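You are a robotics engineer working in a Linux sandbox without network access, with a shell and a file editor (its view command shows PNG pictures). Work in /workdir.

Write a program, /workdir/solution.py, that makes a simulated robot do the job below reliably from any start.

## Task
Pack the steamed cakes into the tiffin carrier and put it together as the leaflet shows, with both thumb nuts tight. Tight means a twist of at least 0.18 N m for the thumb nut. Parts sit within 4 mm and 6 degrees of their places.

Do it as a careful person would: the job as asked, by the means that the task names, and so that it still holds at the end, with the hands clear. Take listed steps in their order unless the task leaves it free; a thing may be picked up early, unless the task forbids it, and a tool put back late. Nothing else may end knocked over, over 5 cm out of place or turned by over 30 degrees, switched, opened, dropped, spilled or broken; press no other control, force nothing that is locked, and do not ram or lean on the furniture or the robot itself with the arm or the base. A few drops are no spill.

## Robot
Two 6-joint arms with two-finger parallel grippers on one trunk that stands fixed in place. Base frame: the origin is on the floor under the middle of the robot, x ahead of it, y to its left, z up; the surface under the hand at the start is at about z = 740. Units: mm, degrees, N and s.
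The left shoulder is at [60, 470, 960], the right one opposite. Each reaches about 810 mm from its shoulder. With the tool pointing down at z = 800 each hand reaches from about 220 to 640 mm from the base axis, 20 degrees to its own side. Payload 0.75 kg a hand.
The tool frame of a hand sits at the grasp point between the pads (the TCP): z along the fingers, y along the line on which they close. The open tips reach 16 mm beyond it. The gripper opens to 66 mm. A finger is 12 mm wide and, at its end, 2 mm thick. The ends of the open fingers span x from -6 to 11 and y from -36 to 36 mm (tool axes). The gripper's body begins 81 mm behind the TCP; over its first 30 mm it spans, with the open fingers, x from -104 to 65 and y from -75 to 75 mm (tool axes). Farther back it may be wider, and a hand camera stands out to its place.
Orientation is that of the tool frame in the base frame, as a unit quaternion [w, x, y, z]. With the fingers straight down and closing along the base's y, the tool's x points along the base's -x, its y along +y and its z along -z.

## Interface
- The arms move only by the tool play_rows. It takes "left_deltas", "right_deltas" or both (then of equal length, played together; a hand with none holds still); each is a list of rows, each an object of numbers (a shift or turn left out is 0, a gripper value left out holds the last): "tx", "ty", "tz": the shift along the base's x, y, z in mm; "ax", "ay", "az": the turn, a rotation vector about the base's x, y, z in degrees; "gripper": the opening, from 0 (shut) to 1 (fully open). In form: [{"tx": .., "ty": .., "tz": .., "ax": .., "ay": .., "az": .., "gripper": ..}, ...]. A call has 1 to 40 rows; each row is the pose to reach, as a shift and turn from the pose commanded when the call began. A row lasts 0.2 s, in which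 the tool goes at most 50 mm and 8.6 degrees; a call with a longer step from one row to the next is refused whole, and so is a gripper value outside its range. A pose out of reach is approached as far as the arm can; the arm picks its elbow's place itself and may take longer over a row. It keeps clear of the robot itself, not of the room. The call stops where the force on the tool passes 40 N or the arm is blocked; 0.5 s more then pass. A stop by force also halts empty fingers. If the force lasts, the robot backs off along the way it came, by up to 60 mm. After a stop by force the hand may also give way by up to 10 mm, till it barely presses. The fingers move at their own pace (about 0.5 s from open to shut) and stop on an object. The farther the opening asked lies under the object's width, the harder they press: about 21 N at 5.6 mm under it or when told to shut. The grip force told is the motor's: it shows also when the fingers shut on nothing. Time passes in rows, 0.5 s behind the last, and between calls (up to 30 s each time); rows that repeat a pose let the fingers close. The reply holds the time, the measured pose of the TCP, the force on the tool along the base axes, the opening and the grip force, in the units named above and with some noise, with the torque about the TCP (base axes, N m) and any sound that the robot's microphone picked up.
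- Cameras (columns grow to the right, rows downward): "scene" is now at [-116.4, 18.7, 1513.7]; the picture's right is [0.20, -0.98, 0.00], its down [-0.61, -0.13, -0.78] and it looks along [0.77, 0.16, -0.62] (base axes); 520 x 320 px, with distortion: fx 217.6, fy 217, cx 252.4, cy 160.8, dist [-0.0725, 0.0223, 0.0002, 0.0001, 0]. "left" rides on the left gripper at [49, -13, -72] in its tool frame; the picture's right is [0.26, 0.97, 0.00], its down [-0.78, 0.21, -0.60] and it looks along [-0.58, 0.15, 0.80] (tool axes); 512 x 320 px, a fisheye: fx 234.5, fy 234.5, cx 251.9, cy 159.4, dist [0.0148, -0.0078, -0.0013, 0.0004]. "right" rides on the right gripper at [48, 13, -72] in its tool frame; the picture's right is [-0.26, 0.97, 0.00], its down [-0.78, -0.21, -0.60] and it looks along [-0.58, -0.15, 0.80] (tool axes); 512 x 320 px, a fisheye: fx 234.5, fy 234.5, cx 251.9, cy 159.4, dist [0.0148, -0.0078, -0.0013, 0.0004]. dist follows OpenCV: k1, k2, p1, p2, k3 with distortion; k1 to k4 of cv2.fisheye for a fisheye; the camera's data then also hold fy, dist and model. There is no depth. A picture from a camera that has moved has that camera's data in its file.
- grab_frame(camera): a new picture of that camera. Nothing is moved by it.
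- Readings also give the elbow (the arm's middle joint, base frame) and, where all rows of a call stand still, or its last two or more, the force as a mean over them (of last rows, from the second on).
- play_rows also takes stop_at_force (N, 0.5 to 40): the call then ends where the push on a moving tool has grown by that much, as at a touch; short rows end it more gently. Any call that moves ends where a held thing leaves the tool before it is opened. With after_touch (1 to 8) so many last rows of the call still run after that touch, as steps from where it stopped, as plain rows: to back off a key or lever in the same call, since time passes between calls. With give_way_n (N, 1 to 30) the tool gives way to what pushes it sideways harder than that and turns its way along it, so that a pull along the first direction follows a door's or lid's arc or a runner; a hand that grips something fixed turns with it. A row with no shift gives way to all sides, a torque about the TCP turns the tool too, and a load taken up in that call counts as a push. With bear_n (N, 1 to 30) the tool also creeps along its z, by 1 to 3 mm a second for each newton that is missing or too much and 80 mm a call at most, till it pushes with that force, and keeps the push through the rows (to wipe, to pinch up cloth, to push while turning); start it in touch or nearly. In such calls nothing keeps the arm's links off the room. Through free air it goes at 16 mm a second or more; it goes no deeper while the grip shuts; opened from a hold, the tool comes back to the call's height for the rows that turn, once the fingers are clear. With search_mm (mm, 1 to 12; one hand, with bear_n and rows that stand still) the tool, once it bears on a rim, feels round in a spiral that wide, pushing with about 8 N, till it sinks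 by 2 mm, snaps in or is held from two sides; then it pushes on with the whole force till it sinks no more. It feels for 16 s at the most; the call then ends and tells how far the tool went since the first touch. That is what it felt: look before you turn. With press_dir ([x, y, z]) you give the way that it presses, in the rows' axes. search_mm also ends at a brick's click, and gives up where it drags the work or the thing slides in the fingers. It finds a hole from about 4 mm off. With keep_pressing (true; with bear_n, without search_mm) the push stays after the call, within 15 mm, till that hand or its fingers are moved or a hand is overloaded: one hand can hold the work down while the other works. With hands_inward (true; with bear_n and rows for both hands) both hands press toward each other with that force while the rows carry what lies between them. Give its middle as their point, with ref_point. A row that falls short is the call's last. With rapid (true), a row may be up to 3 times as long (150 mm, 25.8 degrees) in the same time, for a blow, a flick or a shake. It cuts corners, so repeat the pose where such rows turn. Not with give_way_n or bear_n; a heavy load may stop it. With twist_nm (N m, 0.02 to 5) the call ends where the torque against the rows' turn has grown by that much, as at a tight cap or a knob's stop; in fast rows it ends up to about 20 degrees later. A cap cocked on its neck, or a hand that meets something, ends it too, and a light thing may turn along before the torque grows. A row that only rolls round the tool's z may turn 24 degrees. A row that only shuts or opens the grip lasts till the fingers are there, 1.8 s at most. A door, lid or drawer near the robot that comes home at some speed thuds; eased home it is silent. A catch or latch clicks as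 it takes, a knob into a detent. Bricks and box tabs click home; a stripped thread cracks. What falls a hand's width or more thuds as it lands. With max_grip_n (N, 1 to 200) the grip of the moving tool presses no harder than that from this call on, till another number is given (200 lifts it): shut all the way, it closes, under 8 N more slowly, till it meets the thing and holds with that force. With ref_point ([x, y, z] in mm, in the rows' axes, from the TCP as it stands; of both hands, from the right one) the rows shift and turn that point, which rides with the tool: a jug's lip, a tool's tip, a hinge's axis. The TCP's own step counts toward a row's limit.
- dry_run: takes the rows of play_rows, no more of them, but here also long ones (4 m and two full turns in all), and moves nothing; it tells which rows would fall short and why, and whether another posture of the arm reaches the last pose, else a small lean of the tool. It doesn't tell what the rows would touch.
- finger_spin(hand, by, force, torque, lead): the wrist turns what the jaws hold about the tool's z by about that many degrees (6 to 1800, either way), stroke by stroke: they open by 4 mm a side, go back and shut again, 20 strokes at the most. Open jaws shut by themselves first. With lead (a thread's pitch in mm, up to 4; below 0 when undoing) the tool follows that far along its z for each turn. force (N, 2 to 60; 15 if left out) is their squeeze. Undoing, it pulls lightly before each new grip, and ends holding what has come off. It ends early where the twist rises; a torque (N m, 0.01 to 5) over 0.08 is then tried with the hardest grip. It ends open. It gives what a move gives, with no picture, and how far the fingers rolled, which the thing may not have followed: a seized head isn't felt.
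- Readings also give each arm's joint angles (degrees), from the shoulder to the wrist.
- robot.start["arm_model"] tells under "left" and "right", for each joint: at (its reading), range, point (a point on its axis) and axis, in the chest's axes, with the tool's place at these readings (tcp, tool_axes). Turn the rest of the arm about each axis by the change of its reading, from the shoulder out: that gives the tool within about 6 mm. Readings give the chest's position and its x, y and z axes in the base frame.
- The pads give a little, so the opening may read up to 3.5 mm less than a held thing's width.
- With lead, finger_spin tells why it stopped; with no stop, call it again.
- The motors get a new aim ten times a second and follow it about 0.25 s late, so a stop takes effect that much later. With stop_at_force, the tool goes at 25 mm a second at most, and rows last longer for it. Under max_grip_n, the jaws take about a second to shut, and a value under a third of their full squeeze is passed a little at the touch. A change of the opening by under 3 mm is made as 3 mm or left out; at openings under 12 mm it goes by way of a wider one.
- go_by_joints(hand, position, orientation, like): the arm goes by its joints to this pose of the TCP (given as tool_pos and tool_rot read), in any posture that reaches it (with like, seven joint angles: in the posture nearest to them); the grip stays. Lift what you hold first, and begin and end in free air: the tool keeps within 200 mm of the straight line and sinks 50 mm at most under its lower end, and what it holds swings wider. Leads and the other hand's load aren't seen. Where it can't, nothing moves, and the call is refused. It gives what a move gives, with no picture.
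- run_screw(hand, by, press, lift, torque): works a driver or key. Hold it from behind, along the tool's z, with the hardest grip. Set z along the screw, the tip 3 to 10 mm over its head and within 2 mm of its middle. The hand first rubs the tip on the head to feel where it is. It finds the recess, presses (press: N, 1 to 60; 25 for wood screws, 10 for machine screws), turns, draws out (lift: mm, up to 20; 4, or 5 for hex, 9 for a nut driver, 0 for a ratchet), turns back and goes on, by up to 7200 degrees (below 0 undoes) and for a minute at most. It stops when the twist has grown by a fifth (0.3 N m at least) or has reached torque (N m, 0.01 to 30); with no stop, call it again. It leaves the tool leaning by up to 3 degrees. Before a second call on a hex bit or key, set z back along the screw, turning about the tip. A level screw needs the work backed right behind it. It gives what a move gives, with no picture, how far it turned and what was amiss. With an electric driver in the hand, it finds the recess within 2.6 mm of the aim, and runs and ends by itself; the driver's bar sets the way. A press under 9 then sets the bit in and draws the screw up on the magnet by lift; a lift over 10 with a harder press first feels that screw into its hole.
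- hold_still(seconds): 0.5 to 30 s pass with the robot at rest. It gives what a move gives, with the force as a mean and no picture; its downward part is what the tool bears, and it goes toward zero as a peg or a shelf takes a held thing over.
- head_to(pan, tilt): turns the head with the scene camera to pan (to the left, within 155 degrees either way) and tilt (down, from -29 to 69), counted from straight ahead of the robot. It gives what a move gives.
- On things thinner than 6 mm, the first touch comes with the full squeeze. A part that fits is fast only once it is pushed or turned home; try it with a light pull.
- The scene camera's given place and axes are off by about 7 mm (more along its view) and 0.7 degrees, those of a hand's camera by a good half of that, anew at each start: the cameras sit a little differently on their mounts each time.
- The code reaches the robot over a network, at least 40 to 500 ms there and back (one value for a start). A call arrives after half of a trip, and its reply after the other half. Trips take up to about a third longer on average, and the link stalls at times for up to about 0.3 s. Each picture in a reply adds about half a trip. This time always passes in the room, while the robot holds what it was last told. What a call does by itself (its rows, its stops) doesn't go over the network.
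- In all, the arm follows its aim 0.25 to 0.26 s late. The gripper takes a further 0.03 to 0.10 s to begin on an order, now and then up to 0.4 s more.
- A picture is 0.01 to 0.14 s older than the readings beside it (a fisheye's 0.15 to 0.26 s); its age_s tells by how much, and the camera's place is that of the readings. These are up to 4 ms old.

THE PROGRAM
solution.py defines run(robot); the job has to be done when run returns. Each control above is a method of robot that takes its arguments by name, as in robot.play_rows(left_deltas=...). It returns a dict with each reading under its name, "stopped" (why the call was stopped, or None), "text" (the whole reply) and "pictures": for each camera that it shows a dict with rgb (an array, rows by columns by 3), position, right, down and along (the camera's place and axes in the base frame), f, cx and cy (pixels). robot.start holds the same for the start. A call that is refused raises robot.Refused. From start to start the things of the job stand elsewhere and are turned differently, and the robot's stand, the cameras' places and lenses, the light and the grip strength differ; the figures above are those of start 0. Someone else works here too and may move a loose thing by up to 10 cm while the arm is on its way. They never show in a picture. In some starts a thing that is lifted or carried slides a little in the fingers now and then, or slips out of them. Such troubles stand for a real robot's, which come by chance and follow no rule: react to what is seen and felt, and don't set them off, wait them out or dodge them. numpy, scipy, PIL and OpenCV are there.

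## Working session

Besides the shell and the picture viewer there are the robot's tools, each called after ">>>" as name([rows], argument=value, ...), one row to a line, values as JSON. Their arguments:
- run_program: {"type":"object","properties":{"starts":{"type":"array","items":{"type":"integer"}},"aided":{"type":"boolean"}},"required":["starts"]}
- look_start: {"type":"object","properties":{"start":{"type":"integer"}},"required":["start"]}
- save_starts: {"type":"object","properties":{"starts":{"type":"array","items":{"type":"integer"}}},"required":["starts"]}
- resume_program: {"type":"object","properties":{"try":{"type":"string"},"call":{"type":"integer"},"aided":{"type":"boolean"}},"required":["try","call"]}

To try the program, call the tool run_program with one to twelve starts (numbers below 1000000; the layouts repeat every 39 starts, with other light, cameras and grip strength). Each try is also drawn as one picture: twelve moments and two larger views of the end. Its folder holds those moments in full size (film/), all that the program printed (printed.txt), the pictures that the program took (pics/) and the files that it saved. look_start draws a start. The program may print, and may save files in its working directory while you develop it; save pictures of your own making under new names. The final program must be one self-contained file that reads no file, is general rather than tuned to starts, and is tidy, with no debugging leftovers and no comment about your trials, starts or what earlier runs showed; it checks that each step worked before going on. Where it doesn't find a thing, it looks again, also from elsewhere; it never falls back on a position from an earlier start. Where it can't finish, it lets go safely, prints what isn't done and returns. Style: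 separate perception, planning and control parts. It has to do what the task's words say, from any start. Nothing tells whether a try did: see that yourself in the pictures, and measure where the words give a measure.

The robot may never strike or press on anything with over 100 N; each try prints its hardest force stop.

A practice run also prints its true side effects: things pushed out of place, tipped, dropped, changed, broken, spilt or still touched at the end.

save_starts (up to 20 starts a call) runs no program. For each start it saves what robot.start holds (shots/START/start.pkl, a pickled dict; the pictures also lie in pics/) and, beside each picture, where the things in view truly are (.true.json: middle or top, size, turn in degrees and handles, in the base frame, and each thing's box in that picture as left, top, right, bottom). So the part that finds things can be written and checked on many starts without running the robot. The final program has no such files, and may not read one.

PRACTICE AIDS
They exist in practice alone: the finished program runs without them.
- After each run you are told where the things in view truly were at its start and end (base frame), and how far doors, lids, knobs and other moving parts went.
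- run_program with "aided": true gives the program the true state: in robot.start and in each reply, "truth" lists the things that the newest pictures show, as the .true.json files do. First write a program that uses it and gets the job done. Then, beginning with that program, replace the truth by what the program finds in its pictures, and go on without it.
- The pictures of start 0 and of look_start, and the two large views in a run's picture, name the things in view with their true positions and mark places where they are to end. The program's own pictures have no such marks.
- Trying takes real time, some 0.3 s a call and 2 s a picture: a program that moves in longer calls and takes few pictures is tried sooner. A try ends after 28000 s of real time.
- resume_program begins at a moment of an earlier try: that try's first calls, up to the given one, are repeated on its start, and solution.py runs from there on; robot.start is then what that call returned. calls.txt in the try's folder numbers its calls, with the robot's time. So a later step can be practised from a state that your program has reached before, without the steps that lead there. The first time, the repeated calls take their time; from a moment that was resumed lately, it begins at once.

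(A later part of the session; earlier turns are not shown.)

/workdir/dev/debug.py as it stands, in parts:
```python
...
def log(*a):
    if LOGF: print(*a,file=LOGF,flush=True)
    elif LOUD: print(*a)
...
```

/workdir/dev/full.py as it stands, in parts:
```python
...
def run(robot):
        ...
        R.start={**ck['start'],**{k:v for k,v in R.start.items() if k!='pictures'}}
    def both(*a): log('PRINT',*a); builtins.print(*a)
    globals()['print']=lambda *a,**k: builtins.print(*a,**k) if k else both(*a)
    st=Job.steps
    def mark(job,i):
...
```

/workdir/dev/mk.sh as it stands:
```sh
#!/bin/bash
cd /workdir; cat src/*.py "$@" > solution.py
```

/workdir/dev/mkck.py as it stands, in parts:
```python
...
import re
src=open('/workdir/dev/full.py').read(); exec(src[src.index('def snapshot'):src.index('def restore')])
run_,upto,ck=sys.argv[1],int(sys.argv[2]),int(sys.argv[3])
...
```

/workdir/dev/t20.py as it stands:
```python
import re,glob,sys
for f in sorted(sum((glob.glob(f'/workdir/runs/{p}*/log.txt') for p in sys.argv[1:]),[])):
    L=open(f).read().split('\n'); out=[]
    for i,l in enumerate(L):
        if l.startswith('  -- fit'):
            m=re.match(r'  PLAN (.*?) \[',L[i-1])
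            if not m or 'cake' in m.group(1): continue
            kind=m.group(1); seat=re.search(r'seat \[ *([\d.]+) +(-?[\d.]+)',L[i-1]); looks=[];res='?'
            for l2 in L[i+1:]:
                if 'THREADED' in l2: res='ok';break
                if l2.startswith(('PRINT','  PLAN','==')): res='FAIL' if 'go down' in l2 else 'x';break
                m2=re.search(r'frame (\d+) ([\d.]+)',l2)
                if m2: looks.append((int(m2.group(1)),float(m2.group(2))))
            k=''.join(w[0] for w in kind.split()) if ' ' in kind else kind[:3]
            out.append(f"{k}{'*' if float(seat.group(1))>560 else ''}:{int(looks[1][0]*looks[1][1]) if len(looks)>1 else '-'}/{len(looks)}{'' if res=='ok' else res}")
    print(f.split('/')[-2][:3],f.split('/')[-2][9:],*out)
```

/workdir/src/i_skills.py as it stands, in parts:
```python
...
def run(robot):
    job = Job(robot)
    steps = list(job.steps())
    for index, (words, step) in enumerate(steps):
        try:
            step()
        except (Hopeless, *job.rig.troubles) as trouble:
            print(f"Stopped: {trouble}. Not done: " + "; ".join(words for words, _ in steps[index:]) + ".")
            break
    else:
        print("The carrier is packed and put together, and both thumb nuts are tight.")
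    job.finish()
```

>>> resume_program(try="025_start142", call=43, aided=true)

```text
start 142: the program ran to its end; ended at 135 s after 20 calls; force stops 0; side effects: none; picture: runs/029_start142/film.png
truly, at the start (base frame, mm): tiffin frame middle [600.0, 187.0, 842.0], turned -89.0 degrees; green tiffin pan middle [655.0, 426.0, 774.0], turned -94.0 degrees; green steamed cake middle [432.0, 623.0, 763.0], turned -90.0 degrees; green steamed cake middle [554.0, -163.0, 768.0], turned -131.0 degrees; yellow tiffin pan middle [627.0, -31.0, 774.0], turned -89.0 degrees; brown steamed cake middle [426.0, 551.0, 768.0], turned -167.0 degrees; brown steamed cake middle [634.0, -178.0, 768.0], turned -89.0 degrees; pink tiffin pan middle [466.0, 391.0, 774.0], turned 27.0 degrees; pink steamed cake middle [589.0, 579.0, 768.0], turned 151.0 degrees; pink steamed cake middle [464.0, -180.0, 768.0], turned -89.0 degrees; tiffin cover middle [469.0, -33.0, 760.0], turned -89.0 degrees; carrying handle middle [487.0, 185.0, 778.0], turned -89.0 degrees; thumb nut middle [419.0, 207.0, 756.0], turned 68.0 degrees; thumb nut middle [436.0, 122.0, 756.0], turned -57.0 degrees; black work board middle [545.0, 186.0, 744.0], turned -89.0 degrees
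truly, at the end (base frame, mm): tiffin frame middle [600.0, 187.0, 842.0], turned -89.0 degrees; green tiffin pan middle [601.0, 187.0, 790.0], turned -89.0 degrees; green steamed cake middle [432.0, 623.0, 763.0], turned -90.0 degrees; green steamed cake middle [554.0, -163.0, 768.0], turned -131.0 degrees; yellow tiffin pan middle [627.0, -31.0, 774.0], turned -89.0 degrees; brown steamed cake middle [426.0, 551.0, 768.0], turned -167.0 degrees; brown steamed cake middle [634.0, -178.0, 768.0], turned -89.0 degrees; pink tiffin pan middle [524.0, 438.0, 774.0], turned 25.0 degrees; pink steamed cake middle [589.0, 579.0, 768.0], turned 151.0 degrees; pink steamed cake middle [464.0, -180.0, 768.0], turned -89.0 degrees; tiffin cover middle [469.0, -33.0, 760.0], turned -89.0 degrees; carrying handle middle [474.0, 205.0, 778.0], turned 105.0 degrees; thumb nut middle [418.0, 207.0, 756.0], turned 68.0 degrees; thumb nut middle [436.0, 122.0, 756.0], turned -57.0 degrees; prayer mat middle [570.0, -395.0, 742.0], its own corners [[392.0, -277.0, 741.0], [392.0, -516.0, 741.0], [749.0, -518.0, 741.0], [749.0, -271.0, 741.0]], 100% lying open
The carrier is packed and put together, and both thumb nuts are tight.
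robot 135s real 94s cpu 5s calls 63 han/l:11
```

```bash
cd /workdir; cut -c1-220 runs/029_start142/log.txt
```

```text
  [45] t=93 look 0.8s 
     FOUND handle [493.4 184.5 760.1] yaw -89.0 tilt 81.9 true[ 5  2 -2] tilt 82/77 dyaw 1
  PLAN handle [493.4 184.5 760.1] yaw -89.0 tilt 81.9 left pick -> park [459.1 237.7 749. ] yaw 120.0 tilt 0.0 cost 14.8 lean 36>46 (0.4s)
  [47] t=101 look 0.5s handle 279 0.52 true[6 1 1] tilt 82/77 dyaw 1; BAD [('green cake', 21, 0.43)]
   settled [-0.7  2.7 -1.3  0.9 -1.3 -1.1]
   TAKE handle True gap 2.2
  [53] t=112 look 0.4s handle 222 0.70 true[4 2 0] tilt 79/78 dyaw -0; BAD [('frame', 45, 0.0)]
     in hand [-5.3 35.  22.5] axis [ 37.6  -0.8 -43.2] gap 2.2
  PLAN handle [493.6 185.7 789. ] yaw -90.0 tilt 78.7 left held -> park [479.4 207.9 749. ] yaw 105.0 tilt 0.0 cost 10.5 lean 38>41 (0.2s)
  [56] t=121 look 0.3s handle 265 0.61 true[5 2 0] tilt 1/1 dyaw -0; 
     in hand [-4.8 34.7 23.2] axis [ 37.1  -0.8 -43.7] gap 2.2
   settled [-0.2 -0.1 -0.2  0.   0.   0. ]
  [61] t=127 look 0.3s handle 382 0.64 true[5 2 0] tilt 0/0 dyaw -0; 
DONE [479.3 207.5 749. ] yaw 104.7 tilt 0.0 true[5 2 0] tilt 0/0 dyaw -0
PRINT The carrier is packed and put together, and both thumb nuts are tight.
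PRINT robot 135s real 94s cpu 5s calls 63 han/l:11
```

```bash
cd /workdir; python3 - <<'EOF'
p='src/i_skills.py'; s=open(p).read()
s=s.replace('''        except (Hopeless, *job.rig.troubles) as trouble:
            print(f"Stopped''','''        except Exception as trouble:    # whatever it is, the hands still have to let go
            print(f"Stopped''')
open(p,'w').write(s)
p='dev/full.py'; s=open(p).read()
s=s.replace('''    def both(*a): log('PRINT',*a); builtins.print(*a)''','''    def both(*a):
        log('PRINT',*a); builtins.print(*[str(x)[:150] for x in a])
        if str(a[0]).startswith('Stopped'): log(traceback.format_exc())''')
open(p,'w').write(s)
EOF
cd dev; OMP_NUM_THREADS=1 timeout 500 python3 fake.py 1 5 30 2>&1 | tail -8 | cut -c1-200; cd ..; dev/mk.sh dev/debug.py dev/full.py; python3 -m py_compile solution.py
```

```text
1 ok robot 937s cpu 52s han/l:6 nut/l:8 haul(-120,45,0) reach526 gc/l:15 gc/r:16 yp/r:18 bc/r:15 pc/r:15 nut/l:8
5 ok robot 816s cpu 35s haul(-30,195,0) reach527 gc/r:8 yp/r:10 bc/r:7 pc/r:7 nut/l:9
30 ok robot 876s cpu 77s haul(0,75,0) reach525 gc/l:8 gc/r:11 yp/r:8 bc/r:8 pc/r:8 nut/l:36 nut/l:11
```

>>> run_program(starts=[225,200,223,211,196,232,229,213,214,203,217,219], aided=true)

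```text
start 225: the program ran to its end; ended at 1622 s after 749 calls; force stops 0; side effects: none; picture: runs/030_start225/film.png
truly, at the start (base frame, mm): tiffin frame middle [500.0, 185.0, 842.0], turned -90.0 degrees; green tiffin pan middle [563.0, 392.0, 774.0], turned 93.0 degrees; green steamed cake middle [471.0, 639.0, 760.0], turned 178.0 degrees; green steamed cake middle [441.0, -223.0, 768.0], turned -58.0 degrees; yellow tiffin pan middle [525.0, -33.0, 774.0], turned -90.0 degrees; brown steamed cake middle [549.0, 584.0, 768.0], turned -34.0 degrees; brown steamed cake middle [544.0, -195.0, 768.0], turned -56.0 degrees; pink tiffin pan middle [367.0, 403.0, 774.0], turned -90.0 degrees; pink steamed cake middle [362.0, 543.0, 768.0], turned 85.0 degrees; pink steamed cake middle [371.0, -163.0, 768.0], turned -154.0 degrees; tiffin cover middle [367.0, -33.0, 760.0], turned -90.0 degrees; carrying handle middle [387.0, 185.0, 778.0], turned -90.0 degrees; thumb nut middle [270.0, 172.0, 752.0], turned -92.0 degrees; thumb nut middle [300.0, 102.0, 756.0], turned 94.0 degrees; black work board middle [445.0, 185.0, 744.0], turned -90.0 degrees; prayer mat middle [470.0, -395.0, 742.0], its own corners [[292.0, -277.0, 741.0], [292.0, -516.0, 741.0], [649.0, -519.0, 741.0], [649.0, -271.0, 741.0]], 100% lying open
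truly, at the end (base frame, mm): tiffin frame middle [500.0, 249.0, 842.0], turned -91.0 degrees; green tiffin pan middle [500.0, 248.0, 790.0], turned 89.0 degrees; yellow tiffin pan middle [501.0, 248.0, 840.0], turned -92.0 degrees; pink tiffin pan middle [500.0, 249.0, 890.0], turned 88.0 degrees; tiffin cover middle [500.0, 248.0, 926.0], turned -92.0 degrees; carrying handle middle [500.0, 248.0, 948.0], turned 88.0 degrees; thumb nut middle [502.0, 325.0, 930.0], turned -84.0 degrees; thumb nut middle [498.0, 173.0, 931.0], turned -86.0 degrees; prayer mat middle [470.0, -395.0, 742.0], its own corners [[292.0, -277.0, 741.0], [292.0, -516.0, 741.0], [649.0, -519.0, 741.0], [649.0, -271.0, 741.0]], 100% lying open; black work board middle [445.0, 185.0, 744.0], turned -90.0 degrees
Trying again: no hand can move the nut.
The carrier is packed and put together, and both thumb nuts are tight.
robot 1622s real 4506s cpu 171s calls 749 haul(0,75,-0) reach532 gc/l:8 gc/r:10 yp/r:9 bc/r:8 pc/r:9 nut/l:36 nut/l:35 nut/l:35 nut/l:25

start 200: the program ran to its end; ended at 1292 s after 642 calls; force stops 0; side effects: none; picture: runs/030_start200/film.png
truly, at the start (base frame, mm): tiffin frame middle [584.0, 175.0, 842.0], turned -88.0 degrees; green tiffin pan middle [575.0, 403.0, 774.0], turned -90.0 degrees; green steamed cake middle [394.0, 593.0, 768.0], turned -35.0 degrees; green steamed cake middle [476.0, -180.0, 768.0], turned -3.0 degrees; yellow tiffin pan middle [575.0, -33.0, 774.0], turned -90.0 degrees; brown steamed cake middle [595.0, 570.0, 768.0], turned -176.0 degrees; brown steamed cake middle [597.0, -228.0, 768.0], turned -145.0 degrees; pink tiffin pan middle [376.0, 393.0, 774.0], turned 20.0 degrees; pink steamed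 cake middle [486.0, 620.0, 764.0], turned -59.0 degrees; pink steamed cake middle [410.0, -180.0, 768.0], turned -90.0 degrees; tiffin cover middle [399.0, -51.0, 760.0], turned 168.0 degrees; carrying handle middle [437.0, 185.0, 778.0], turned -90.0 degrees; thumb nut middle [326.0, 209.0, 751.0], turned -136.0 degrees; thumb nut middle [380.0, 147.0, 756.0], turned -90.0 degrees; black work board middle [495.0, 185.0, 744.0], turned -90.0 degrees; prayer mat middle [520.0, -395.0, 742.0], its own corners [[342.0, -277.0, 741.0], [342.0, -516.0, 741.0], [699.0, -518.0, 741.0], [699.0, -271.0, 741.0]], 100% lying open
truly, at the end (base frame, mm): tiffin frame middle [553.0, 355.0, 842.0], turned -91.0 degrees; green tiffin pan middle [554.0, 356.0, 790.0], turned -90.0 degrees; yellow tiffin pan middle [554.0, 354.0, 840.0], turned -91.0 degrees; pink tiffin pan middle [554.0, 355.0, 890.0], turned -92.0 degrees; tiffin cover middle [554.0, 355.0, 926.0], turned -92.0 degrees; carrying handle middle [553.0, 354.0, 948.0], turned -92.0 degrees; thumb nut middle [555.0, 431.0, 930.0], turned 45.0 degrees; thumb nut middle [552.0, 279.0, 931.0], turned -151.0 degrees; prayer mat middle [520.0, -395.0, 742.0], its own corners [[342.0, -277.0, 741.0], [342.0, -516.0, 741.0], [699.0, -518.0, 741.0], [699.0, -271.0, 741.0]], 100% lying open; black work board middle [495.0, 185.0, 744.0], turned -90.0 degrees
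The carrier is packed and put together, and both thumb nuts are tight.
robot 1292s real 3668s cpu 105s calls 642 haul(-30,195,-0) reach531 gc/r:8 yp/r:10 bc/r:7 pc/r:7 nut/l:7

start 223: the program ran to its end; ended at 1291 s after 662 calls; force stops 0; side effects: none; picture: runs/030_start223/film.png
truly, at the start (base frame, mm): tiffin frame middle [548.0, 214.0, 842.0], turned -90.0 degrees; green tiffin pan middle [572.0, 432.0, 774.0], turned -90.0 degrees; green steamed cake middle [360.0, 617.0, 768.0], turned 64.0 degrees; green steamed cake middle [515.0, -172.0, 768.0], turned -5.0 degrees; yellow tiffin pan middle [573.0, -4.0, 774.0], turned -90.0 degrees; brown steamed cake middle [508.0, 609.0, 768.0], turned -112.0 degrees; brown steamed cake middle [581.0, -136.0, 768.0], turned 156.0 degrees; pink tiffin pan middle [388.0, 441.0, 774.0], turned 107.0 degrees; pink steamed cake middle [581.0, 601.0, 768.0], turned -149.0 degrees; pink steamed cake middle [366.0, -144.0, 768.0], turned 145.0 degrees; tiffin cover middle [415.0, -5.0, 760.0], turned -90.0 degrees; carrying handle middle [435.0, 213.0, 778.0], turned -90.0 degrees; thumb nut middle [318.0, 193.0, 752.0], turned 82.0 degrees; thumb nut middle [364.0, 110.0, 756.0], turned 103.0 degrees; black work board middle [493.0, 214.0, 744.0], turned -90.0 degrees; prayer mat middle [520.0, -345.0, 742.0], its own corners [[342.0, -227.0, 741.0], [342.0, -466.0, 741.0], [699.0, -469.0, 741.0], [699.0, -221.0, 741.0]], 100% lying open
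truly, at the end (base frame, mm): tiffin frame middle [546.0, 339.0, 842.0], turned -93.0 degrees; green tiffin pan middle [547.0, 339.0, 790.0], turned -93.0 degrees; yellow tiffin pan middle [547.0, 338.0, 840.0], turned -94.0 degrees; pink tiffin pan middle [546.0, 339.0, 890.0], turned 86.0 degrees; tiffin cover middle [546.0, 339.0, 926.0], turned -94.0 degrees; carrying handle middle [546.0, 339.0, 948.0], turned 86.0 degrees; thumb nut middle [551.0, 415.0, 930.0], turned -68.0 degrees; thumb nut middle [542.0, 263.0, 931.0], turned 23.0 degrees; prayer mat middle [520.0, -345.0, 742.0], its own corners [[342.0, -227.0, 741.0], [342.0, -466.0, 741.0], [699.0, -469.0, 741.0], [699.0, -221.0, 741.0]], 100% lying open; black work board middle [493.0, 214.0, 744.0], turned -90.0 degrees
Trying again: the brown cake is not where it was.
The carrier is packed and put together, and both thumb nuts are tight.
robot 1291s real 3938s cpu 130s calls 662 haul(0,135,-0) reach532 gc/r:13 gc/r:14 bc/r:11 bc/r:12 nut/l:36 nut/l:24

start 211: the program ran to its end; ended at 1362 s after 700 calls; force stops 0; side effects: none; picture: runs/030_start211/film.png
truly, at the start (base frame, mm): tiffin frame middle [600.0, 133.0, 842.0], turned -93.0 degrees; green tiffin pan middle [637.0, 349.0, 774.0], turned -93.0 degrees; green steamed cake middle [437.0, 533.0, 768.0], turned -169.0 degrees; green steamed cake middle [543.0, -268.0, 768.0], turned -32.0 degrees; yellow tiffin pan middle [612.0, -86.0, 774.0], turned -93.0 degrees; brown steamed cake middle [553.0, 515.0, 768.0], turned -109.0 degrees; brown steamed cake middle [629.0, -258.0, 768.0], turned 153.0 degrees; pink tiffin pan middle [496.0, 369.0, 774.0], turned -92.0 degrees; pink steamed cake middle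 [651.0, 541.0, 768.0], turned -179.0 degrees; pink steamed cake middle [474.0, -215.0, 768.0], turned 127.0 degrees; tiffin cover middle [455.0, -77.0, 760.0], turned -93.0 degrees; carrying handle middle [487.0, 139.0, 778.0], turned -93.0 degrees; thumb nut middle [371.0, 53.0, 751.0], turned 98.0 degrees; thumb nut middle [428.0, 105.0, 756.0], turned -93.0 degrees; black work board middle [545.0, 136.0, 744.0], turned -93.0 degrees; prayer mat middle [570.0, -445.0, 742.0], its own corners [[392.0, -327.0, 741.0], [392.0, -566.0, 741.0], [749.0, -569.0, 741.0], [749.0, -321.0, 741.0]], 100% lying open
truly, at the end (base frame, mm): tiffin frame middle [507.0, 247.0, 842.0], turned -93.0 degrees; green tiffin pan middle [508.0, 247.0, 790.0], turned -93.0 degrees; yellow tiffin pan middle [506.0, 245.0, 840.0], turned -93.0 degrees; pink tiffin pan middle [506.0, 247.0, 890.0], turned 87.0 degrees; tiffin cover middle [506.0, 246.0, 926.0], turned -93.0 degrees; carrying handle middle [508.0, 245.0, 948.0], turned -93.0 degrees; thumb nut middle [503.0, 171.0, 930.0], turned 130.0 degrees; thumb nut middle [512.0, 323.0, 930.0], turned -81.0 degrees; prayer mat middle [570.0, -445.0, 742.0], its own corners [[392.0, -327.0, 741.0], [392.0, -566.0, 741.0], [749.0, -569.0, 741.0], [749.0, -321.0, 741.0]], 100% lying open
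The carrier is packed and put together, and both thumb nuts are tight.
robot 1362s real 3751s cpu 115s calls 700 pp/l:7 han/l:7 haul(-90,120,0) reach531 gc/r:10 yp/r:32 bc/r:9 pc/r:9 nut/l:12

start 196: the program ran to its end; ended at 1372 s after 695 calls; force stops 0; side effects: none; picture: runs/030_start196/film.png
truly, at the start (base frame, mm): tiffin frame middle [600.0, 185.0, 842.0], turned -90.0 degrees; green tiffin pan middle [625.0, 403.0, 774.0], turned -90.0 degrees; green steamed cake middle [650.0, 639.0, 760.0], turned -37.0 degrees; green steamed cake middle [523.0, -221.0, 768.0], turned -63.0 degrees; yellow tiffin pan middle [625.0, -33.0, 774.0], turned -90.0 degrees; brown steamed cake middle [525.0, 621.0, 764.0], turned -17.0 degrees; brown steamed cake middle [644.0, -213.0, 768.0], turned -127.0 degrees; pink tiffin pan middle [442.0, 408.0, 774.0], turned 28.0 degrees; pink steamed cake middle [599.0, 542.0, 768.0], turned 167.0 degrees; pink steamed cake middle [428.0, -178.0, 768.0], turned 23.0 degrees; tiffin cover middle [467.0, -33.0, 760.0], turned -90.0 degrees; carrying handle middle [487.0, 185.0, 778.0], turned -90.0 degrees; thumb nut middle [376.0, 110.0, 749.0], turned 114.0 degrees; thumb nut middle [430.0, 147.0, 756.0], turned -90.0 degrees; black work board middle [545.0, 185.0, 744.0], turned -90.0 degrees
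truly, at the end (base frame, mm): tiffin frame middle [561.0, 384.0, 842.0], turned -89.0 degrees; green tiffin pan middle [559.0, 384.0, 790.0], turned -89.0 degrees; yellow tiffin pan middle [560.0, 383.0, 840.0], turned -89.0 degrees; pink tiffin pan middle [560.0, 385.0, 890.0], turned 91.0 degrees; tiffin cover middle [560.0, 385.0, 926.0], turned -90.0 degrees; carrying handle middle [560.0, 383.0, 948.0], turned -90.0 degrees; thumb nut middle [561.0, 308.0, 931.0], turned 116.0 degrees; thumb nut middle [560.0, 460.0, 930.0], turned -101.0 degrees; prayer mat middle [570.0, -395.0, 742.0], its own corners [[392.0, -277.0, 741.0], [392.0, -516.0, 741.0], [749.0, -519.0, 741.0], [749.0, -271.0, 741.0]], 100% lying open
Trying again: the left arm was stopped: stopped in row 5 (left hand): the held thing left the tool; the commanded pose is now the measured one.
The carrier is packed and put together, and both thumb nuts are tight.
robot 1372s real 3945s cpu 135s calls 695 pp/l:8 haul(-30,210,0) reach528 gc/l:18 gc/r:12 yp/r:20 bc/r:10 pc/r:9 nut/l:10

start 232: the program ran to its end; ended at 1593 s after 803 calls; force stops 0; side effects: none; picture: runs/030_start232/film.png
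truly, at the start (base frame, mm): tiffin frame middle [600.0, 185.0, 842.0], turned -90.0 degrees; green tiffin pan middle [625.0, 403.0, 774.0], turned -90.0 degrees; green steamed cake middle [471.0, 514.0, 768.0], turned -14.0 degrees; green steamed cake middle [543.0, -228.0, 768.0], turned 62.0 degrees; yellow tiffin pan middle [625.0, -33.0, 774.0], turned -90.0 degrees; brown steamed cake middle [417.0, 619.0, 764.0], turned -144.0 degrees; brown steamed cake middle [646.0, -204.0, 768.0], turned 110.0 degrees; pink tiffin pan middle [471.0, 386.0, 774.0], turned -91.0 degrees; pink steamed cake middle [617.0, 620.0, 764.0], turned 42.0 degrees; pink steamed cake middle [356.0, -181.0, 760.0], turned -83.0 degrees; tiffin cover middle [451.0, -26.0, 760.0], turned -11.0 degrees; carrying handle middle [487.0, 185.0, 778.0], turned -90.0 degrees; thumb nut middle [392.0, 91.0, 756.0], turned -29.0 degrees; thumb nut middle [438.0, 117.0, 756.0], turned 4.0 degrees; black work board middle [545.0, 185.0, 744.0], turned -90.0 degrees; prayer mat middle [570.0, -395.0, 742.0], its own corners [[392.0, -277.0, 741.0], [392.0, -516.0, 741.0], [749.0, -519.0, 741.0], [749.0, -271.0, 741.0]], 100% lying open
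truly, at the end (base frame, mm): tiffin frame middle [581.0, 466.0, 842.0], turned -90.0 degrees; green tiffin pan middle [581.0, 465.0, 790.0], turned -89.0 degrees; yellow tiffin pan middle [581.0, 466.0, 840.0], turned -89.0 degrees; pink tiffin pan middle [580.0, 465.0, 890.0], turned 90.0 degrees; tiffin cover middle [581.0, 465.0, 926.0], turned 90.0 degrees; carrying handle middle [582.0, 465.0, 948.0], turned -90.0 degrees; thumb nut middle [581.0, 542.0, 930.0], turned -30.0 degrees; thumb nut middle [582.0, 390.0, 930.0], turned 86.0 degrees; prayer mat middle [570.0, -395.0, 742.0], its own corners [[392.0, -277.0, 741.0], [392.0, -516.0, 741.0], [749.0, -519.0, 741.0], [749.0, -271.0, 741.0]], 100% lying open
Trying again: the left arm was stopped: stopped in row 14 (left hand): the held thing left the tool; the commanded pose is now the measured one.
Trying again: the green pan does not go down the rods.
Trying again: the left arm was stopped: stopped in row 6 (left hand): the held thing left the tool; the commanded pose is now the measured one.
The carrier is packed and put together, and both thumb nuts are tight.
robot 1593s real 4689s cpu 135s calls 803 gp/l:7 pp/l:8 haul(0,285,-0) reach543 gc/r:14 yp/r:36 yp/l:8 bc/r:13 pc/r:13

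start 229: the program ran to its end; ended at 1717 s after 708 calls; force stops 0; side effects: none; picture: runs/030_start229/film.png
truly, at the start (base frame, mm): tiffin frame middle [600.0, 185.0, 842.0], turned -90.0 degrees; green tiffin pan middle [625.0, 403.0, 774.0], turned -90.0 degrees; green steamed cake middle [503.0, 579.0, 768.0], turned -26.0 degrees; green steamed cake middle [549.0, -223.0, 768.0], turned 14.0 degrees; yellow tiffin pan middle [658.0, -25.0, 774.0], turned 88.0 degrees; brown steamed cake middle [663.0, 539.0, 768.0], turned -70.0 degrees; brown steamed cake middle [644.0, -223.0, 768.0], turned -33.0 degrees; pink tiffin pan middle [467.0, 403.0, 774.0], turned -90.0 degrees; pink steamed cake middle [634.0, 624.0, 763.0], turned 8.0 degrees; pink steamed cake middle [484.0, -187.0, 768.0], turned -81.0 degrees; tiffin cover middle [467.0, -33.0, 760.0], turned -90.0 degrees; carrying handle middle [487.0, 185.0, 778.0], turned -90.0 degrees; thumb nut middle [391.0, 99.0, 756.0], turned 26.0 degrees; thumb nut middle [430.0, 147.0, 756.0], turned -90.0 degrees; black work board middle [545.0, 185.0, 744.0], turned -90.0 degrees
truly, at the end (base frame, mm): tiffin frame middle [482.0, 204.0, 842.0], turned -105.0 degrees; green tiffin pan middle [482.0, 205.0, 790.0], turned -106.0 degrees; yellow tiffin pan middle [483.0, 204.0, 840.0], turned 75.0 degrees; pink tiffin pan middle [483.0, 205.0, 890.0], turned 75.0 degrees; tiffin cover middle [483.0, 204.0, 926.0], turned -105.0 degrees; carrying handle middle [482.0, 203.0, 948.0], turned -106.0 degrees; thumb nut middle [502.0, 277.0, 930.0], turned 55.0 degrees; thumb nut middle [462.0, 131.0, 931.0], turned 97.0 degrees; prayer mat middle [570.0, -395.0, 742.0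], its own corners [[392.0, -277.0, 741.0], [392.0, -516.0, 741.0], [749.0, -519.0, 741.0], [749.0, -271.0, 741.0]], 100% lying open
The carrier is packed and put together, and both thumb nuts are tight.
robot 1717s real 4381s cpu 126s calls 708 han/l:6 nut/l:8 haul(-120,15,-15) reach533 gc/r:13 yp/r:63 yp/r:64 yp/r:34 bc/r:13 pc/r:12 nut/l:9 nut/l:11

start 213: the program ran to its end; ended at 1522 s after 744 calls; force stops 0; side effects: none; picture: runs/030_start213/film.png
truly, at the start (base frame, mm): tiffin frame middle [550.0, 85.0, 842.0], turned -90.0 degrees; green tiffin pan middle [575.0, 303.0, 774.0], turned -90.0 degrees; green steamed cake middle [370.0, 450.0, 768.0], turned 4.0 degrees; green steamed cake middle [472.0, -296.0, 768.0], turned 82.0 degrees; yellow tiffin pan middle [575.0, -133.0, 774.0], turned -90.0 degrees; brown steamed cake middle [486.0, 539.0, 760.0], turned -14.0 degrees; brown steamed cake middle [600.0, -280.0, 768.0], turned 41.0 degrees; pink tiffin pan middle [383.0, 307.0, 774.0], turned 92.0 degrees; pink steamed cake middle [591.0, 480.0, 768.0], turned 21.0 degrees; pink steamed cake middle [317.0, -271.0, 763.0], turned -10.0 degrees; tiffin cover middle [396.0, -109.0, 760.0], turned 16.0 degrees; carrying handle middle [437.0, 85.0, 778.0], turned -90.0 degrees; thumb nut middle [326.0, 136.0, 751.0], turned 63.0 degrees; thumb nut middle [347.0, 51.0, 756.0], turned -115.0 degrees; black work board middle [495.0, 85.0, 744.0], turned -90.0 degrees
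truly, at the end (base frame, mm): tiffin frame middle [547.0, 357.0, 842.0], turned -92.0 degrees; green tiffin pan middle [547.0, 358.0, 790.0], turned -92.0 degrees; yellow tiffin pan middle [546.0, 356.0, 840.0], turned -92.0 degrees; pink tiffin pan middle [546.0, 356.0, 890.0], turned 88.0 degrees; tiffin cover middle [546.0, 357.0, 926.0], turned 88.0 degrees; carrying handle middle [547.0, 357.0, 948.0], turned -93.0 degrees; thumb nut middle [549.0, 433.0, 930.0], turned 64.0 degrees; thumb nut middle [545.0, 281.0, 931.0], turned -113.0 degrees; prayer mat middle [520.0, -495.0, 742.0], its own corners [[342.0, -377.0, 741.0], [342.0, -616.0, 741.0], [699.0, -618.0, 741.0], [699.0, -371.0, 741.0]], 100% lying open
Trying again: the brown cake is not where it was.
Trying again: the fingers missed the brown cake.
Trying again: the brown cake is not where it was.
The carrier is packed and put together, and both thumb nuts are tight.
robot 1522s real 4474s cpu 188s calls 744 haul(-15,255,0) reach532 gc/r:9 yp/r:12 bc/l:9 bc/r:8 pc/r:8 nut/l:7

start 214: the program ran to its end; ended at 1329 s after 692 calls; force stops 0; side effects: none; picture: runs/030_start214/film.png
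truly, at the start (base frame, mm): tiffin frame middle [543.0, 204.0, 842.0], turned -104.0 degrees; green tiffin pan middle [591.0, 557.0, 774.0], turned -16.0 degrees; green steamed cake middle [326.0, 541.0, 768.0], turned 58.0 degrees; green steamed cake middle [432.0, -176.0, 768.0], turned 37.0 degrees; yellow tiffin pan middle [525.0, -33.0, 774.0], turned -90.0 degrees; brown steamed cake middle [445.0, 550.0, 768.0], turned -90.0 degrees; brown steamed cake middle [503.0, -219.0, 768.0], turned -172.0 degrees; pink tiffin pan middle [367.0, 403.0, 774.0], turned -90.0 degrees; pink steamed cake middle [382.0, 623.0, 763.0], turned 30.0 degrees; pink steamed cake middle [309.0, -190.0, 768.0], turned -174.0 degrees; tiffin cover middle [358.0, 2.0, 760.0], turned -4.0 degrees; carrying handle middle [387.0, 185.0, 778.0], turned -90.0 degrees; thumb nut middle [593.0, 392.0, 756.0], turned 179.0 degrees; thumb nut middle [295.0, 111.0, 756.0], turned -116.0 degrees; black work board middle [445.0, 185.0, 744.0], turned -90.0 degrees; prayer mat middle [470.0, -395.0, 742.0], its own corners [[292.0, -277.0, 741.0], [292.0, -516.0, 741.0], [649.0, -519.0, 741.0], [649.0, -271.0, 741.0]], 100% lying open
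truly, at the end (base frame, mm): tiffin frame middle [507.0, 244.0, 842.0], turned -103.0 degrees; green tiffin pan middle [507.0, 245.0, 790.0], turned 77.0 degrees; yellow tiffin pan middle [507.0, 243.0, 840.0], turned -103.0 degrees; pink tiffin pan middle [507.0, 244.0, 890.0], turned 77.0 degrees; tiffin cover middle [507.0, 244.0, 926.0], turned 77.0 degrees; carrying handle middle [507.0, 244.0, 948.0], turned -104.0 degrees; thumb nut middle [490.0, 170.0, 931.0], turned -175.0 degrees; thumb nut middle [524.0, 318.0, 930.0], turned -99.0 degrees; prayer mat middle [470.0, -395.0, 742.0], its own corners [[292.0, -277.0, 741.0], [292.0, -516.0, 741.0], [649.0, -519.0, 741.0], [649.0, -271.0, 741.0]], 100% lying open; black work board middle [445.0, 185.0, 744.0], turned -90.0 degrees
Trying again: the nut is not where it was.
The carrier is packed and put together, and both thumb nuts are tight.
robot 1329s real 3853s cpu 119s calls 692 haul(-30,45,-0) reach525 gc/r:9 bc/r:8 pc/r:7 nut/l:13

start 203: the program ran to its end; ended at 1429 s after 746 calls; force stops 0; side effects: none; picture: runs/030_start203/film.png
truly, at the start (base frame, mm): tiffin frame middle [600.0, 85.0, 842.0], turned -90.0 degrees; green tiffin pan middle [612.0, 279.0, 774.0], turned 90.0 degrees; green steamed cake middle [424.0, 436.0, 768.0], turned 3.0 degrees; green steamed cake middle [541.0, -333.0, 768.0], turned -105.0 degrees; yellow tiffin pan middle [625.0, -133.0, 774.0], turned -90.0 degrees; brown steamed cake middle [416.0, 524.0, 763.0], turned 177.0 degrees; brown steamed cake middle [645.0, -265.0, 768.0], turned -34.0 degrees; pink tiffin pan middle [467.0, 303.0, 774.0], turned -90.0 degrees; pink steamed cake middle [609.0, 480.0, 768.0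], turned 38.0 degrees; pink steamed cake middle [395.0, -287.0, 768.0], turned -14.0 degrees; tiffin cover middle [411.0, -125.0, 760.0], turned 62.0 degrees; carrying handle middle [487.0, 85.0, 778.0], turned -90.0 degrees; thumb nut middle [435.0, 95.0, 756.0], turned 166.0 degrees; thumb nut middle [405.0, 50.0, 756.0], turned 92.0 degrees; prayer mat middle [570.0, -495.0, 742.0], its own corners [[392.0, -377.0, 741.0], [392.0, -616.0, 741.0], [749.0, -618.0, 741.0], [749.0, -371.0, 741.0]], 100% lying open
truly, at the end (base frame, mm): tiffin frame middle [558.0, 359.0, 842.0], turned -104.0 degrees; green tiffin pan middle [556.0, 359.0, 790.0], turned 76.0 degrees; yellow tiffin pan middle [557.0, 359.0, 840.0], turned -104.0 degrees; pink tiffin pan middle [557.0, 359.0, 890.0], turned 76.0 degrees; tiffin cover middle [558.0, 358.0, 926.0], turned 76.0 degrees; carrying handle middle [558.0, 358.0, 948.0], turned -104.0 degrees; thumb nut middle [576.0, 433.0, 930.0], turned 6.0 degrees; thumb nut middle [539.0, 285.0, 930.0], turned 51.0 degrees; prayer mat middle [570.0, -495.0, 742.0], its own corners [[392.0, -377.0, 741.0], [392.0, -616.0, 741.0], [749.0, -618.0, 741.0], [749.0, -371.0, 741.0]], 100% lying open
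Trying again: the green pan is not where it was.
The carrier is packed and put together, and both thumb nuts are tight.
robot 1429s real 4328s cpu 126s calls 746 pc/l:6 haul(30,330,-0) pp/l:8 haul(-60,-60,-15) reach529 gc/r:9 yp/r:30 bc/r:8 pc:10 pc/r:9

start 217: the program ran to its end; ended at 1441 s after 676 calls; force stops 0; side effects: none; picture: runs/030_start217/film.png
truly, at the start (base frame, mm): tiffin frame middle [601.0, 163.0, 842.0], turned -88.0 degrees; green tiffin pan middle [619.0, 382.0, 774.0], turned -88.0 degrees; green steamed cake middle [468.0, 559.0, 768.0], turned -117.0 degrees; green steamed cake middle [537.0, -215.0, 768.0], turned 21.0 degrees; yellow tiffin pan middle [632.0, -54.0, 774.0], turned -88.0 degrees; brown steamed cake middle [544.0, 553.0, 768.0], turned -45.0 degrees; brown steamed cake middle [641.0, -201.0, 768.0], turned -88.0 degrees; pink tiffin pan middle [432.0, 367.0, 774.0], turned 154.0 degrees; pink steamed cake middle [615.0, 561.0, 768.0], turned 23.0 degrees; pink steamed cake middle [421.0, -202.0, 768.0], turned -170.0 degrees; tiffin cover middle [472.0, -69.0, 760.0], turned -86.0 degrees; carrying handle middle [488.0, 160.0, 778.0], turned -88.0 degrees; thumb nut middle [415.0, 180.0, 756.0], turned -123.0 degrees; thumb nut middle [406.0, 87.0, 756.0], turned -39.0 degrees; black work board middle [546.0, 162.0, 744.0], turned -88.0 degrees; prayer mat middle [570.0, -445.0, 742.0], its own corners [[392.0, -327.0, 741.0], [392.0, -566.0, 741.0], [749.0, -569.0, 741.0], [749.0, -321.0, 741.0]], 100% lying open
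truly, at the end (base frame, mm): tiffin frame middle [576.0, 409.0, 842.0], turned -85.0 degrees; green tiffin pan middle [575.0, 410.0, 790.0], turned -84.0 degrees; yellow tiffin pan middle [576.0, 409.0, 840.0], turned -84.0 degrees; pink tiffin pan middle [577.0, 410.0, 890.0], turned 95.0 degrees; tiffin cover middle [577.0, 410.0, 926.0], turned -85.0 degrees; carrying handle middle [575.0, 410.0, 948.0], turned -85.0 degrees; thumb nut middle [568.0, 485.0, 930.0], turned -149.0 degrees; thumb nut middle [583.0, 333.0, 930.0], turned 4.0 degrees; prayer mat middle [570.0, -445.0, 742.0], its own corners [[392.0, -327.0, 741.0], [392.0, -566.0, 741.0], [749.0, -569.0, 741.0], [749.0, -321.0, 741.0]], 100% lying open
Trying again: the pink cake is not where it was.
The carrier is packed and put together, and both thumb nuts are tight.
robot 1440s real 4102s cpu 105s calls 676 pp/l:9 haul(-15,255,-0) reach547 gc/r:12 yp/r:32 bc/r:11 pc/r:11

start 219: the program ran to its end; ended at 1480 s after 755 calls; force stops 0; side effects: none; picture: runs/030_start219/film.png
truly, at the start (base frame, mm): tiffin frame middle [600.0, 235.0, 842.0], turned -90.0 degrees; green tiffin pan middle [625.0, 453.0, 774.0], turned -90.0 degrees; green steamed cake middle [423.0, 601.0, 768.0], turned -179.0 degrees; green steamed cake middle [543.0, -159.0, 768.0], turned -169.0 degrees; yellow tiffin pan middle [625.0, 17.0, 774.0], turned -90.0 degrees; brown steamed cake middle [545.0, 600.0, 768.0], turned -90.0 degrees; brown steamed cake middle [650.0, -182.0, 768.0], turned -74.0 degrees; pink tiffin pan middle [467.0, 453.0, 774.0], turned -90.0 degrees; pink steamed cake middle [674.0, 633.0, 768.0], turned -123.0 degrees; pink steamed cake middle [460.0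, -130.0, 768.0], turned -90.0 degrees; tiffin cover middle [467.0, 17.0, 760.0], turned -90.0 degrees; carrying handle middle [488.0, 206.0, 778.0], turned -87.0 degrees; thumb nut middle [370.0, 239.0, 752.0], turned 95.0 degrees; thumb nut middle [415.0, 185.0, 756.0], turned -127.0 degrees; black work board middle [545.0, 235.0, 744.0], turned -90.0 degrees; prayer mat middle [570.0, -345.0, 742.0], its own corners [[392.0, -227.0, 741.0], [392.0, -466.0, 741.0], [749.0, -469.0, 741.0], [749.0, -221.0, 741.0]], 100% lying open
truly, at the end (base frame, mm): tiffin frame middle [568.0, 382.0, 842.0], turned -107.0 degrees; green tiffin pan middle [567.0, 383.0, 790.0], turned -107.0 degrees; yellow tiffin pan middle [568.0, 382.0, 840.0], turned -107.0 degrees; pink tiffin pan middle [568.0, 382.0, 890.0], turned 73.0 degrees; tiffin cover middle [568.0, 383.0, 926.0], turned -107.0 degrees; carrying handle middle [567.0, 381.0, 948.0], turned 73.0 degrees; thumb nut middle [589.0, 455.0, 930.0], turned -4.0 degrees; thumb nut middle [546.0, 310.0, 930.0], turned -164.0 degrees; prayer mat middle [570.0, -345.0, 742.0], its own corners [[392.0, -227.0, 741.0], [392.0, -466.0, 741.0], [749.0, -469.0, 741.0], [749.0, -221.0, 741.0]], 100% lying open; black work board middle [545.0, 235.0, 744.0], turned -90.0 degrees
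Trying again: the left arm was stopped: stopped in row 6 (left hand): the held thing left the tool; the commanded pose is now the measured one.
Trying again: the left arm was stopped: stopped in row 7 (left hand): the held thing left the tool; the commanded pose is now the measured one.
Trying again: the handle is not where it was.
The carrier is packed and put together, and both thumb nuts are tight.
robot 1480s real 4159s cpu 154s calls 755 han/l:6 haul(0,150,-15) pp/l:7 haul(-30,15,0) reach527 gc/r:15 yp/l:10 bc/r:12 pc/r:10 pc:8 han/l:18 nut/l:12
```

View /workdir/runs/030_start232/film.png

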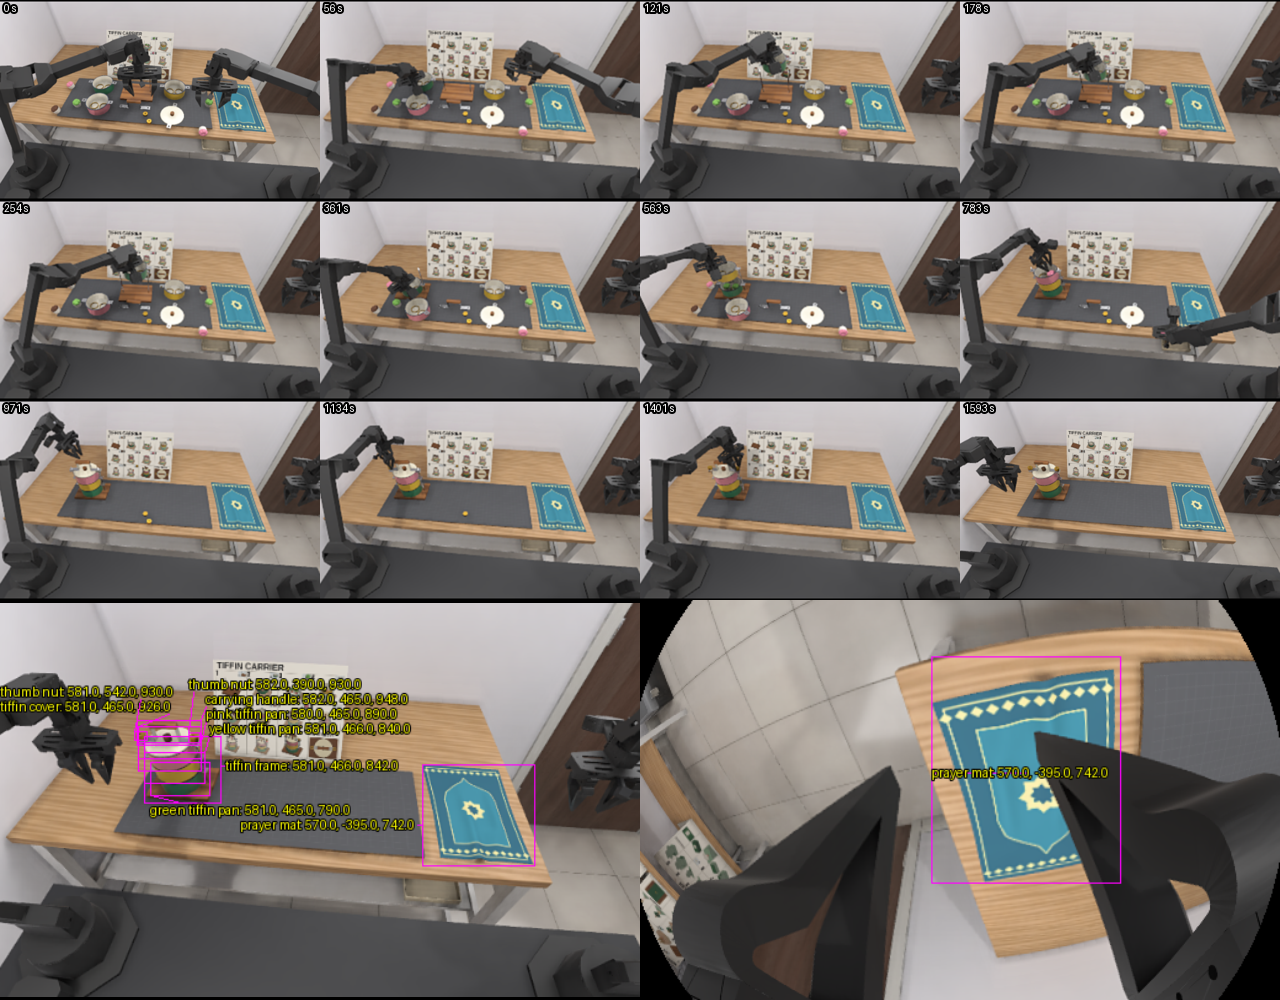

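```bash
cd /workdir; cp -r src old/src_v10; python3 dev/t20.py 030 | cut -c1-200; for r in runs/030_*; do echo $r; grep -h "SOUND" $r/log.txt | cut -c1-120; done
```

```text
030 196 gp*:72/5 yp*:80/5 pp*:-/0x pp*:134/5 cov*:0/4 han*:103/4 nut*:206/3 nut:162/3
030 200 gp*:88/5 yp:87/5 pp:84/5 cov:0/4 han:96/4 nut:536/3 nut:179/5
030 203 gp*:10/7 yp*:57/5 pp*:131/5 cov*:0/4 han*:99/4 nut*:193/3 nut:143/5
030 211 gp*:56/5 yp:127/5 pp:153/5 cov:0/4 han:95/4 nut:196/3 nut:514/5
030 213 gp:54/7 yp:104/5 pp:137/5 cov*:0/4 han*:89/4 nut*:212/3 nut*:492/3
030 214 gp:109/5 yp:99/5 pp:149/5 cov:11/4 han:99/6 nut:193/3 nut:148/5
030 217 gp*:62/5 yp*:250/5 pp*:124/5 cov*:0/4 han*:96/4 nut*:219/3 nut*:157/7
030 219 gp*:-/0x gp*:120/5 yp*:124/9 pp*:133/5 cov*:0/4 han*:93/4 nut*:143/5 nut:186/3
030 223 gp:95/5 yp:0/5 pp:160/5 cov:2/4 han:95/4 nut:451/3 nut:229/3
030 225 gp:93/7 yp:79/5 pp:67/5 cov:9/4 han:85/4 nut:373/3 nut:179/3
030 229 gp*:53/5 yp:30/5 pp:77/5 cov:0/4 han:93/4 nut:170/3 nut:161/3
030 232 gp*:60/4x gp*:4/11FAIL gp*:1/9 yp*:113/5 pp*:150/5 cov*:0/4 han*:104/4 nut*:205/3 nut*:164/3
runs/030_start196
runs/030_start200
runs/030_start203
runs/030_start211
runs/030_start213
runs/030_start214
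runs/030_start217
runs/030_start219
  [52] SOUND heard: thud
runs/030_start223
runs/030_start225
runs/030_start229
runs/030_start232
```

```bash
cd /workdir; for r in runs/030_*; do echo -n "$r: "; sed -n '/== tighten/,$p' $r/log.txt | awk '/-- __enter__/{printf " | "} /STROKE/{printf "%s%s%s ", $2, ($4=="True"?"!":""), ($8=="0.30"?"":"("$8")")}'; echo; done; grep -h SITS runs/030_*/log.txt | grep cake | sed 's/.*off \[//; s/\]//' | awk '{d=sqrt($1*$1+$2*$2); if(d>m)m=d; if($3>z)z=$3; if ($5>t) t=$5; n++; s+=d} END{print n,"cakes: mean off",s/n,"max",m,"maxz",z,"max tilt",t}'; grep -h SITS runs/030_*/log.txt | grep cake | grep -o 'tilt [0-9]*/[0-9.]*' | sed 's/.*\///' | sort | uniq -c
```

```text
runs/030_start196:  | 23! 25!  | 30! 33!  | 24! 25! 
runs/030_start200:  | 50 15! 16!  | 3! 4!  | 17! 19! 
runs/030_start203:  | 49 49 50 49 49 49 50 53!(0.12) 50(0.26) 49(0.26) 49(0.26) 43!(0.26) 46!(0.26)  | 31! 49 46!  | 26! 30! 
runs/030_start211:  | 50 8! 9!  | 38! 38!  | 6! 7! 
runs/030_start213:  | 50 49 50 50 49 50 49 79!(0.12) 51!(0.12) 49 46! 24!  | 28! 29!  | 24! 26! 
runs/030_start214:  | 49 50 50 50 30! 30!  | 45! 1!  | 31! 32! 
runs/030_start217:  | 48! 6!  | 49 49 49 37! 38!  | 7! 25! 
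runs/030_start219:  | 49 50 50 50 18! 20!  | 38! 35!  | 50 20! 34! 
runs/030_start223:  | 49 49 50 49 19! 36!  | 25! 28!  | 22! 23! 
runs/030_start225:  | 49 50 49 50 49 39! 21!  | 42! 20!  | 1! 3! 
runs/030_start229:  | 25! 49 28!  | 43! 24!  | 28! 47! 
runs/030_start232:  | 49 50 50 49 49 49 50 32!(0.12) 49(0.26) 50(0.26) 21!(0.26) 33!(0.26)  | 50 37! 49 49 37!  | 47! 28! 
72 cakes: mean off 0.994158 max 2.08806 maxz 2.5 max tilt 4.0
     69 0
      1 12
      2 13
```

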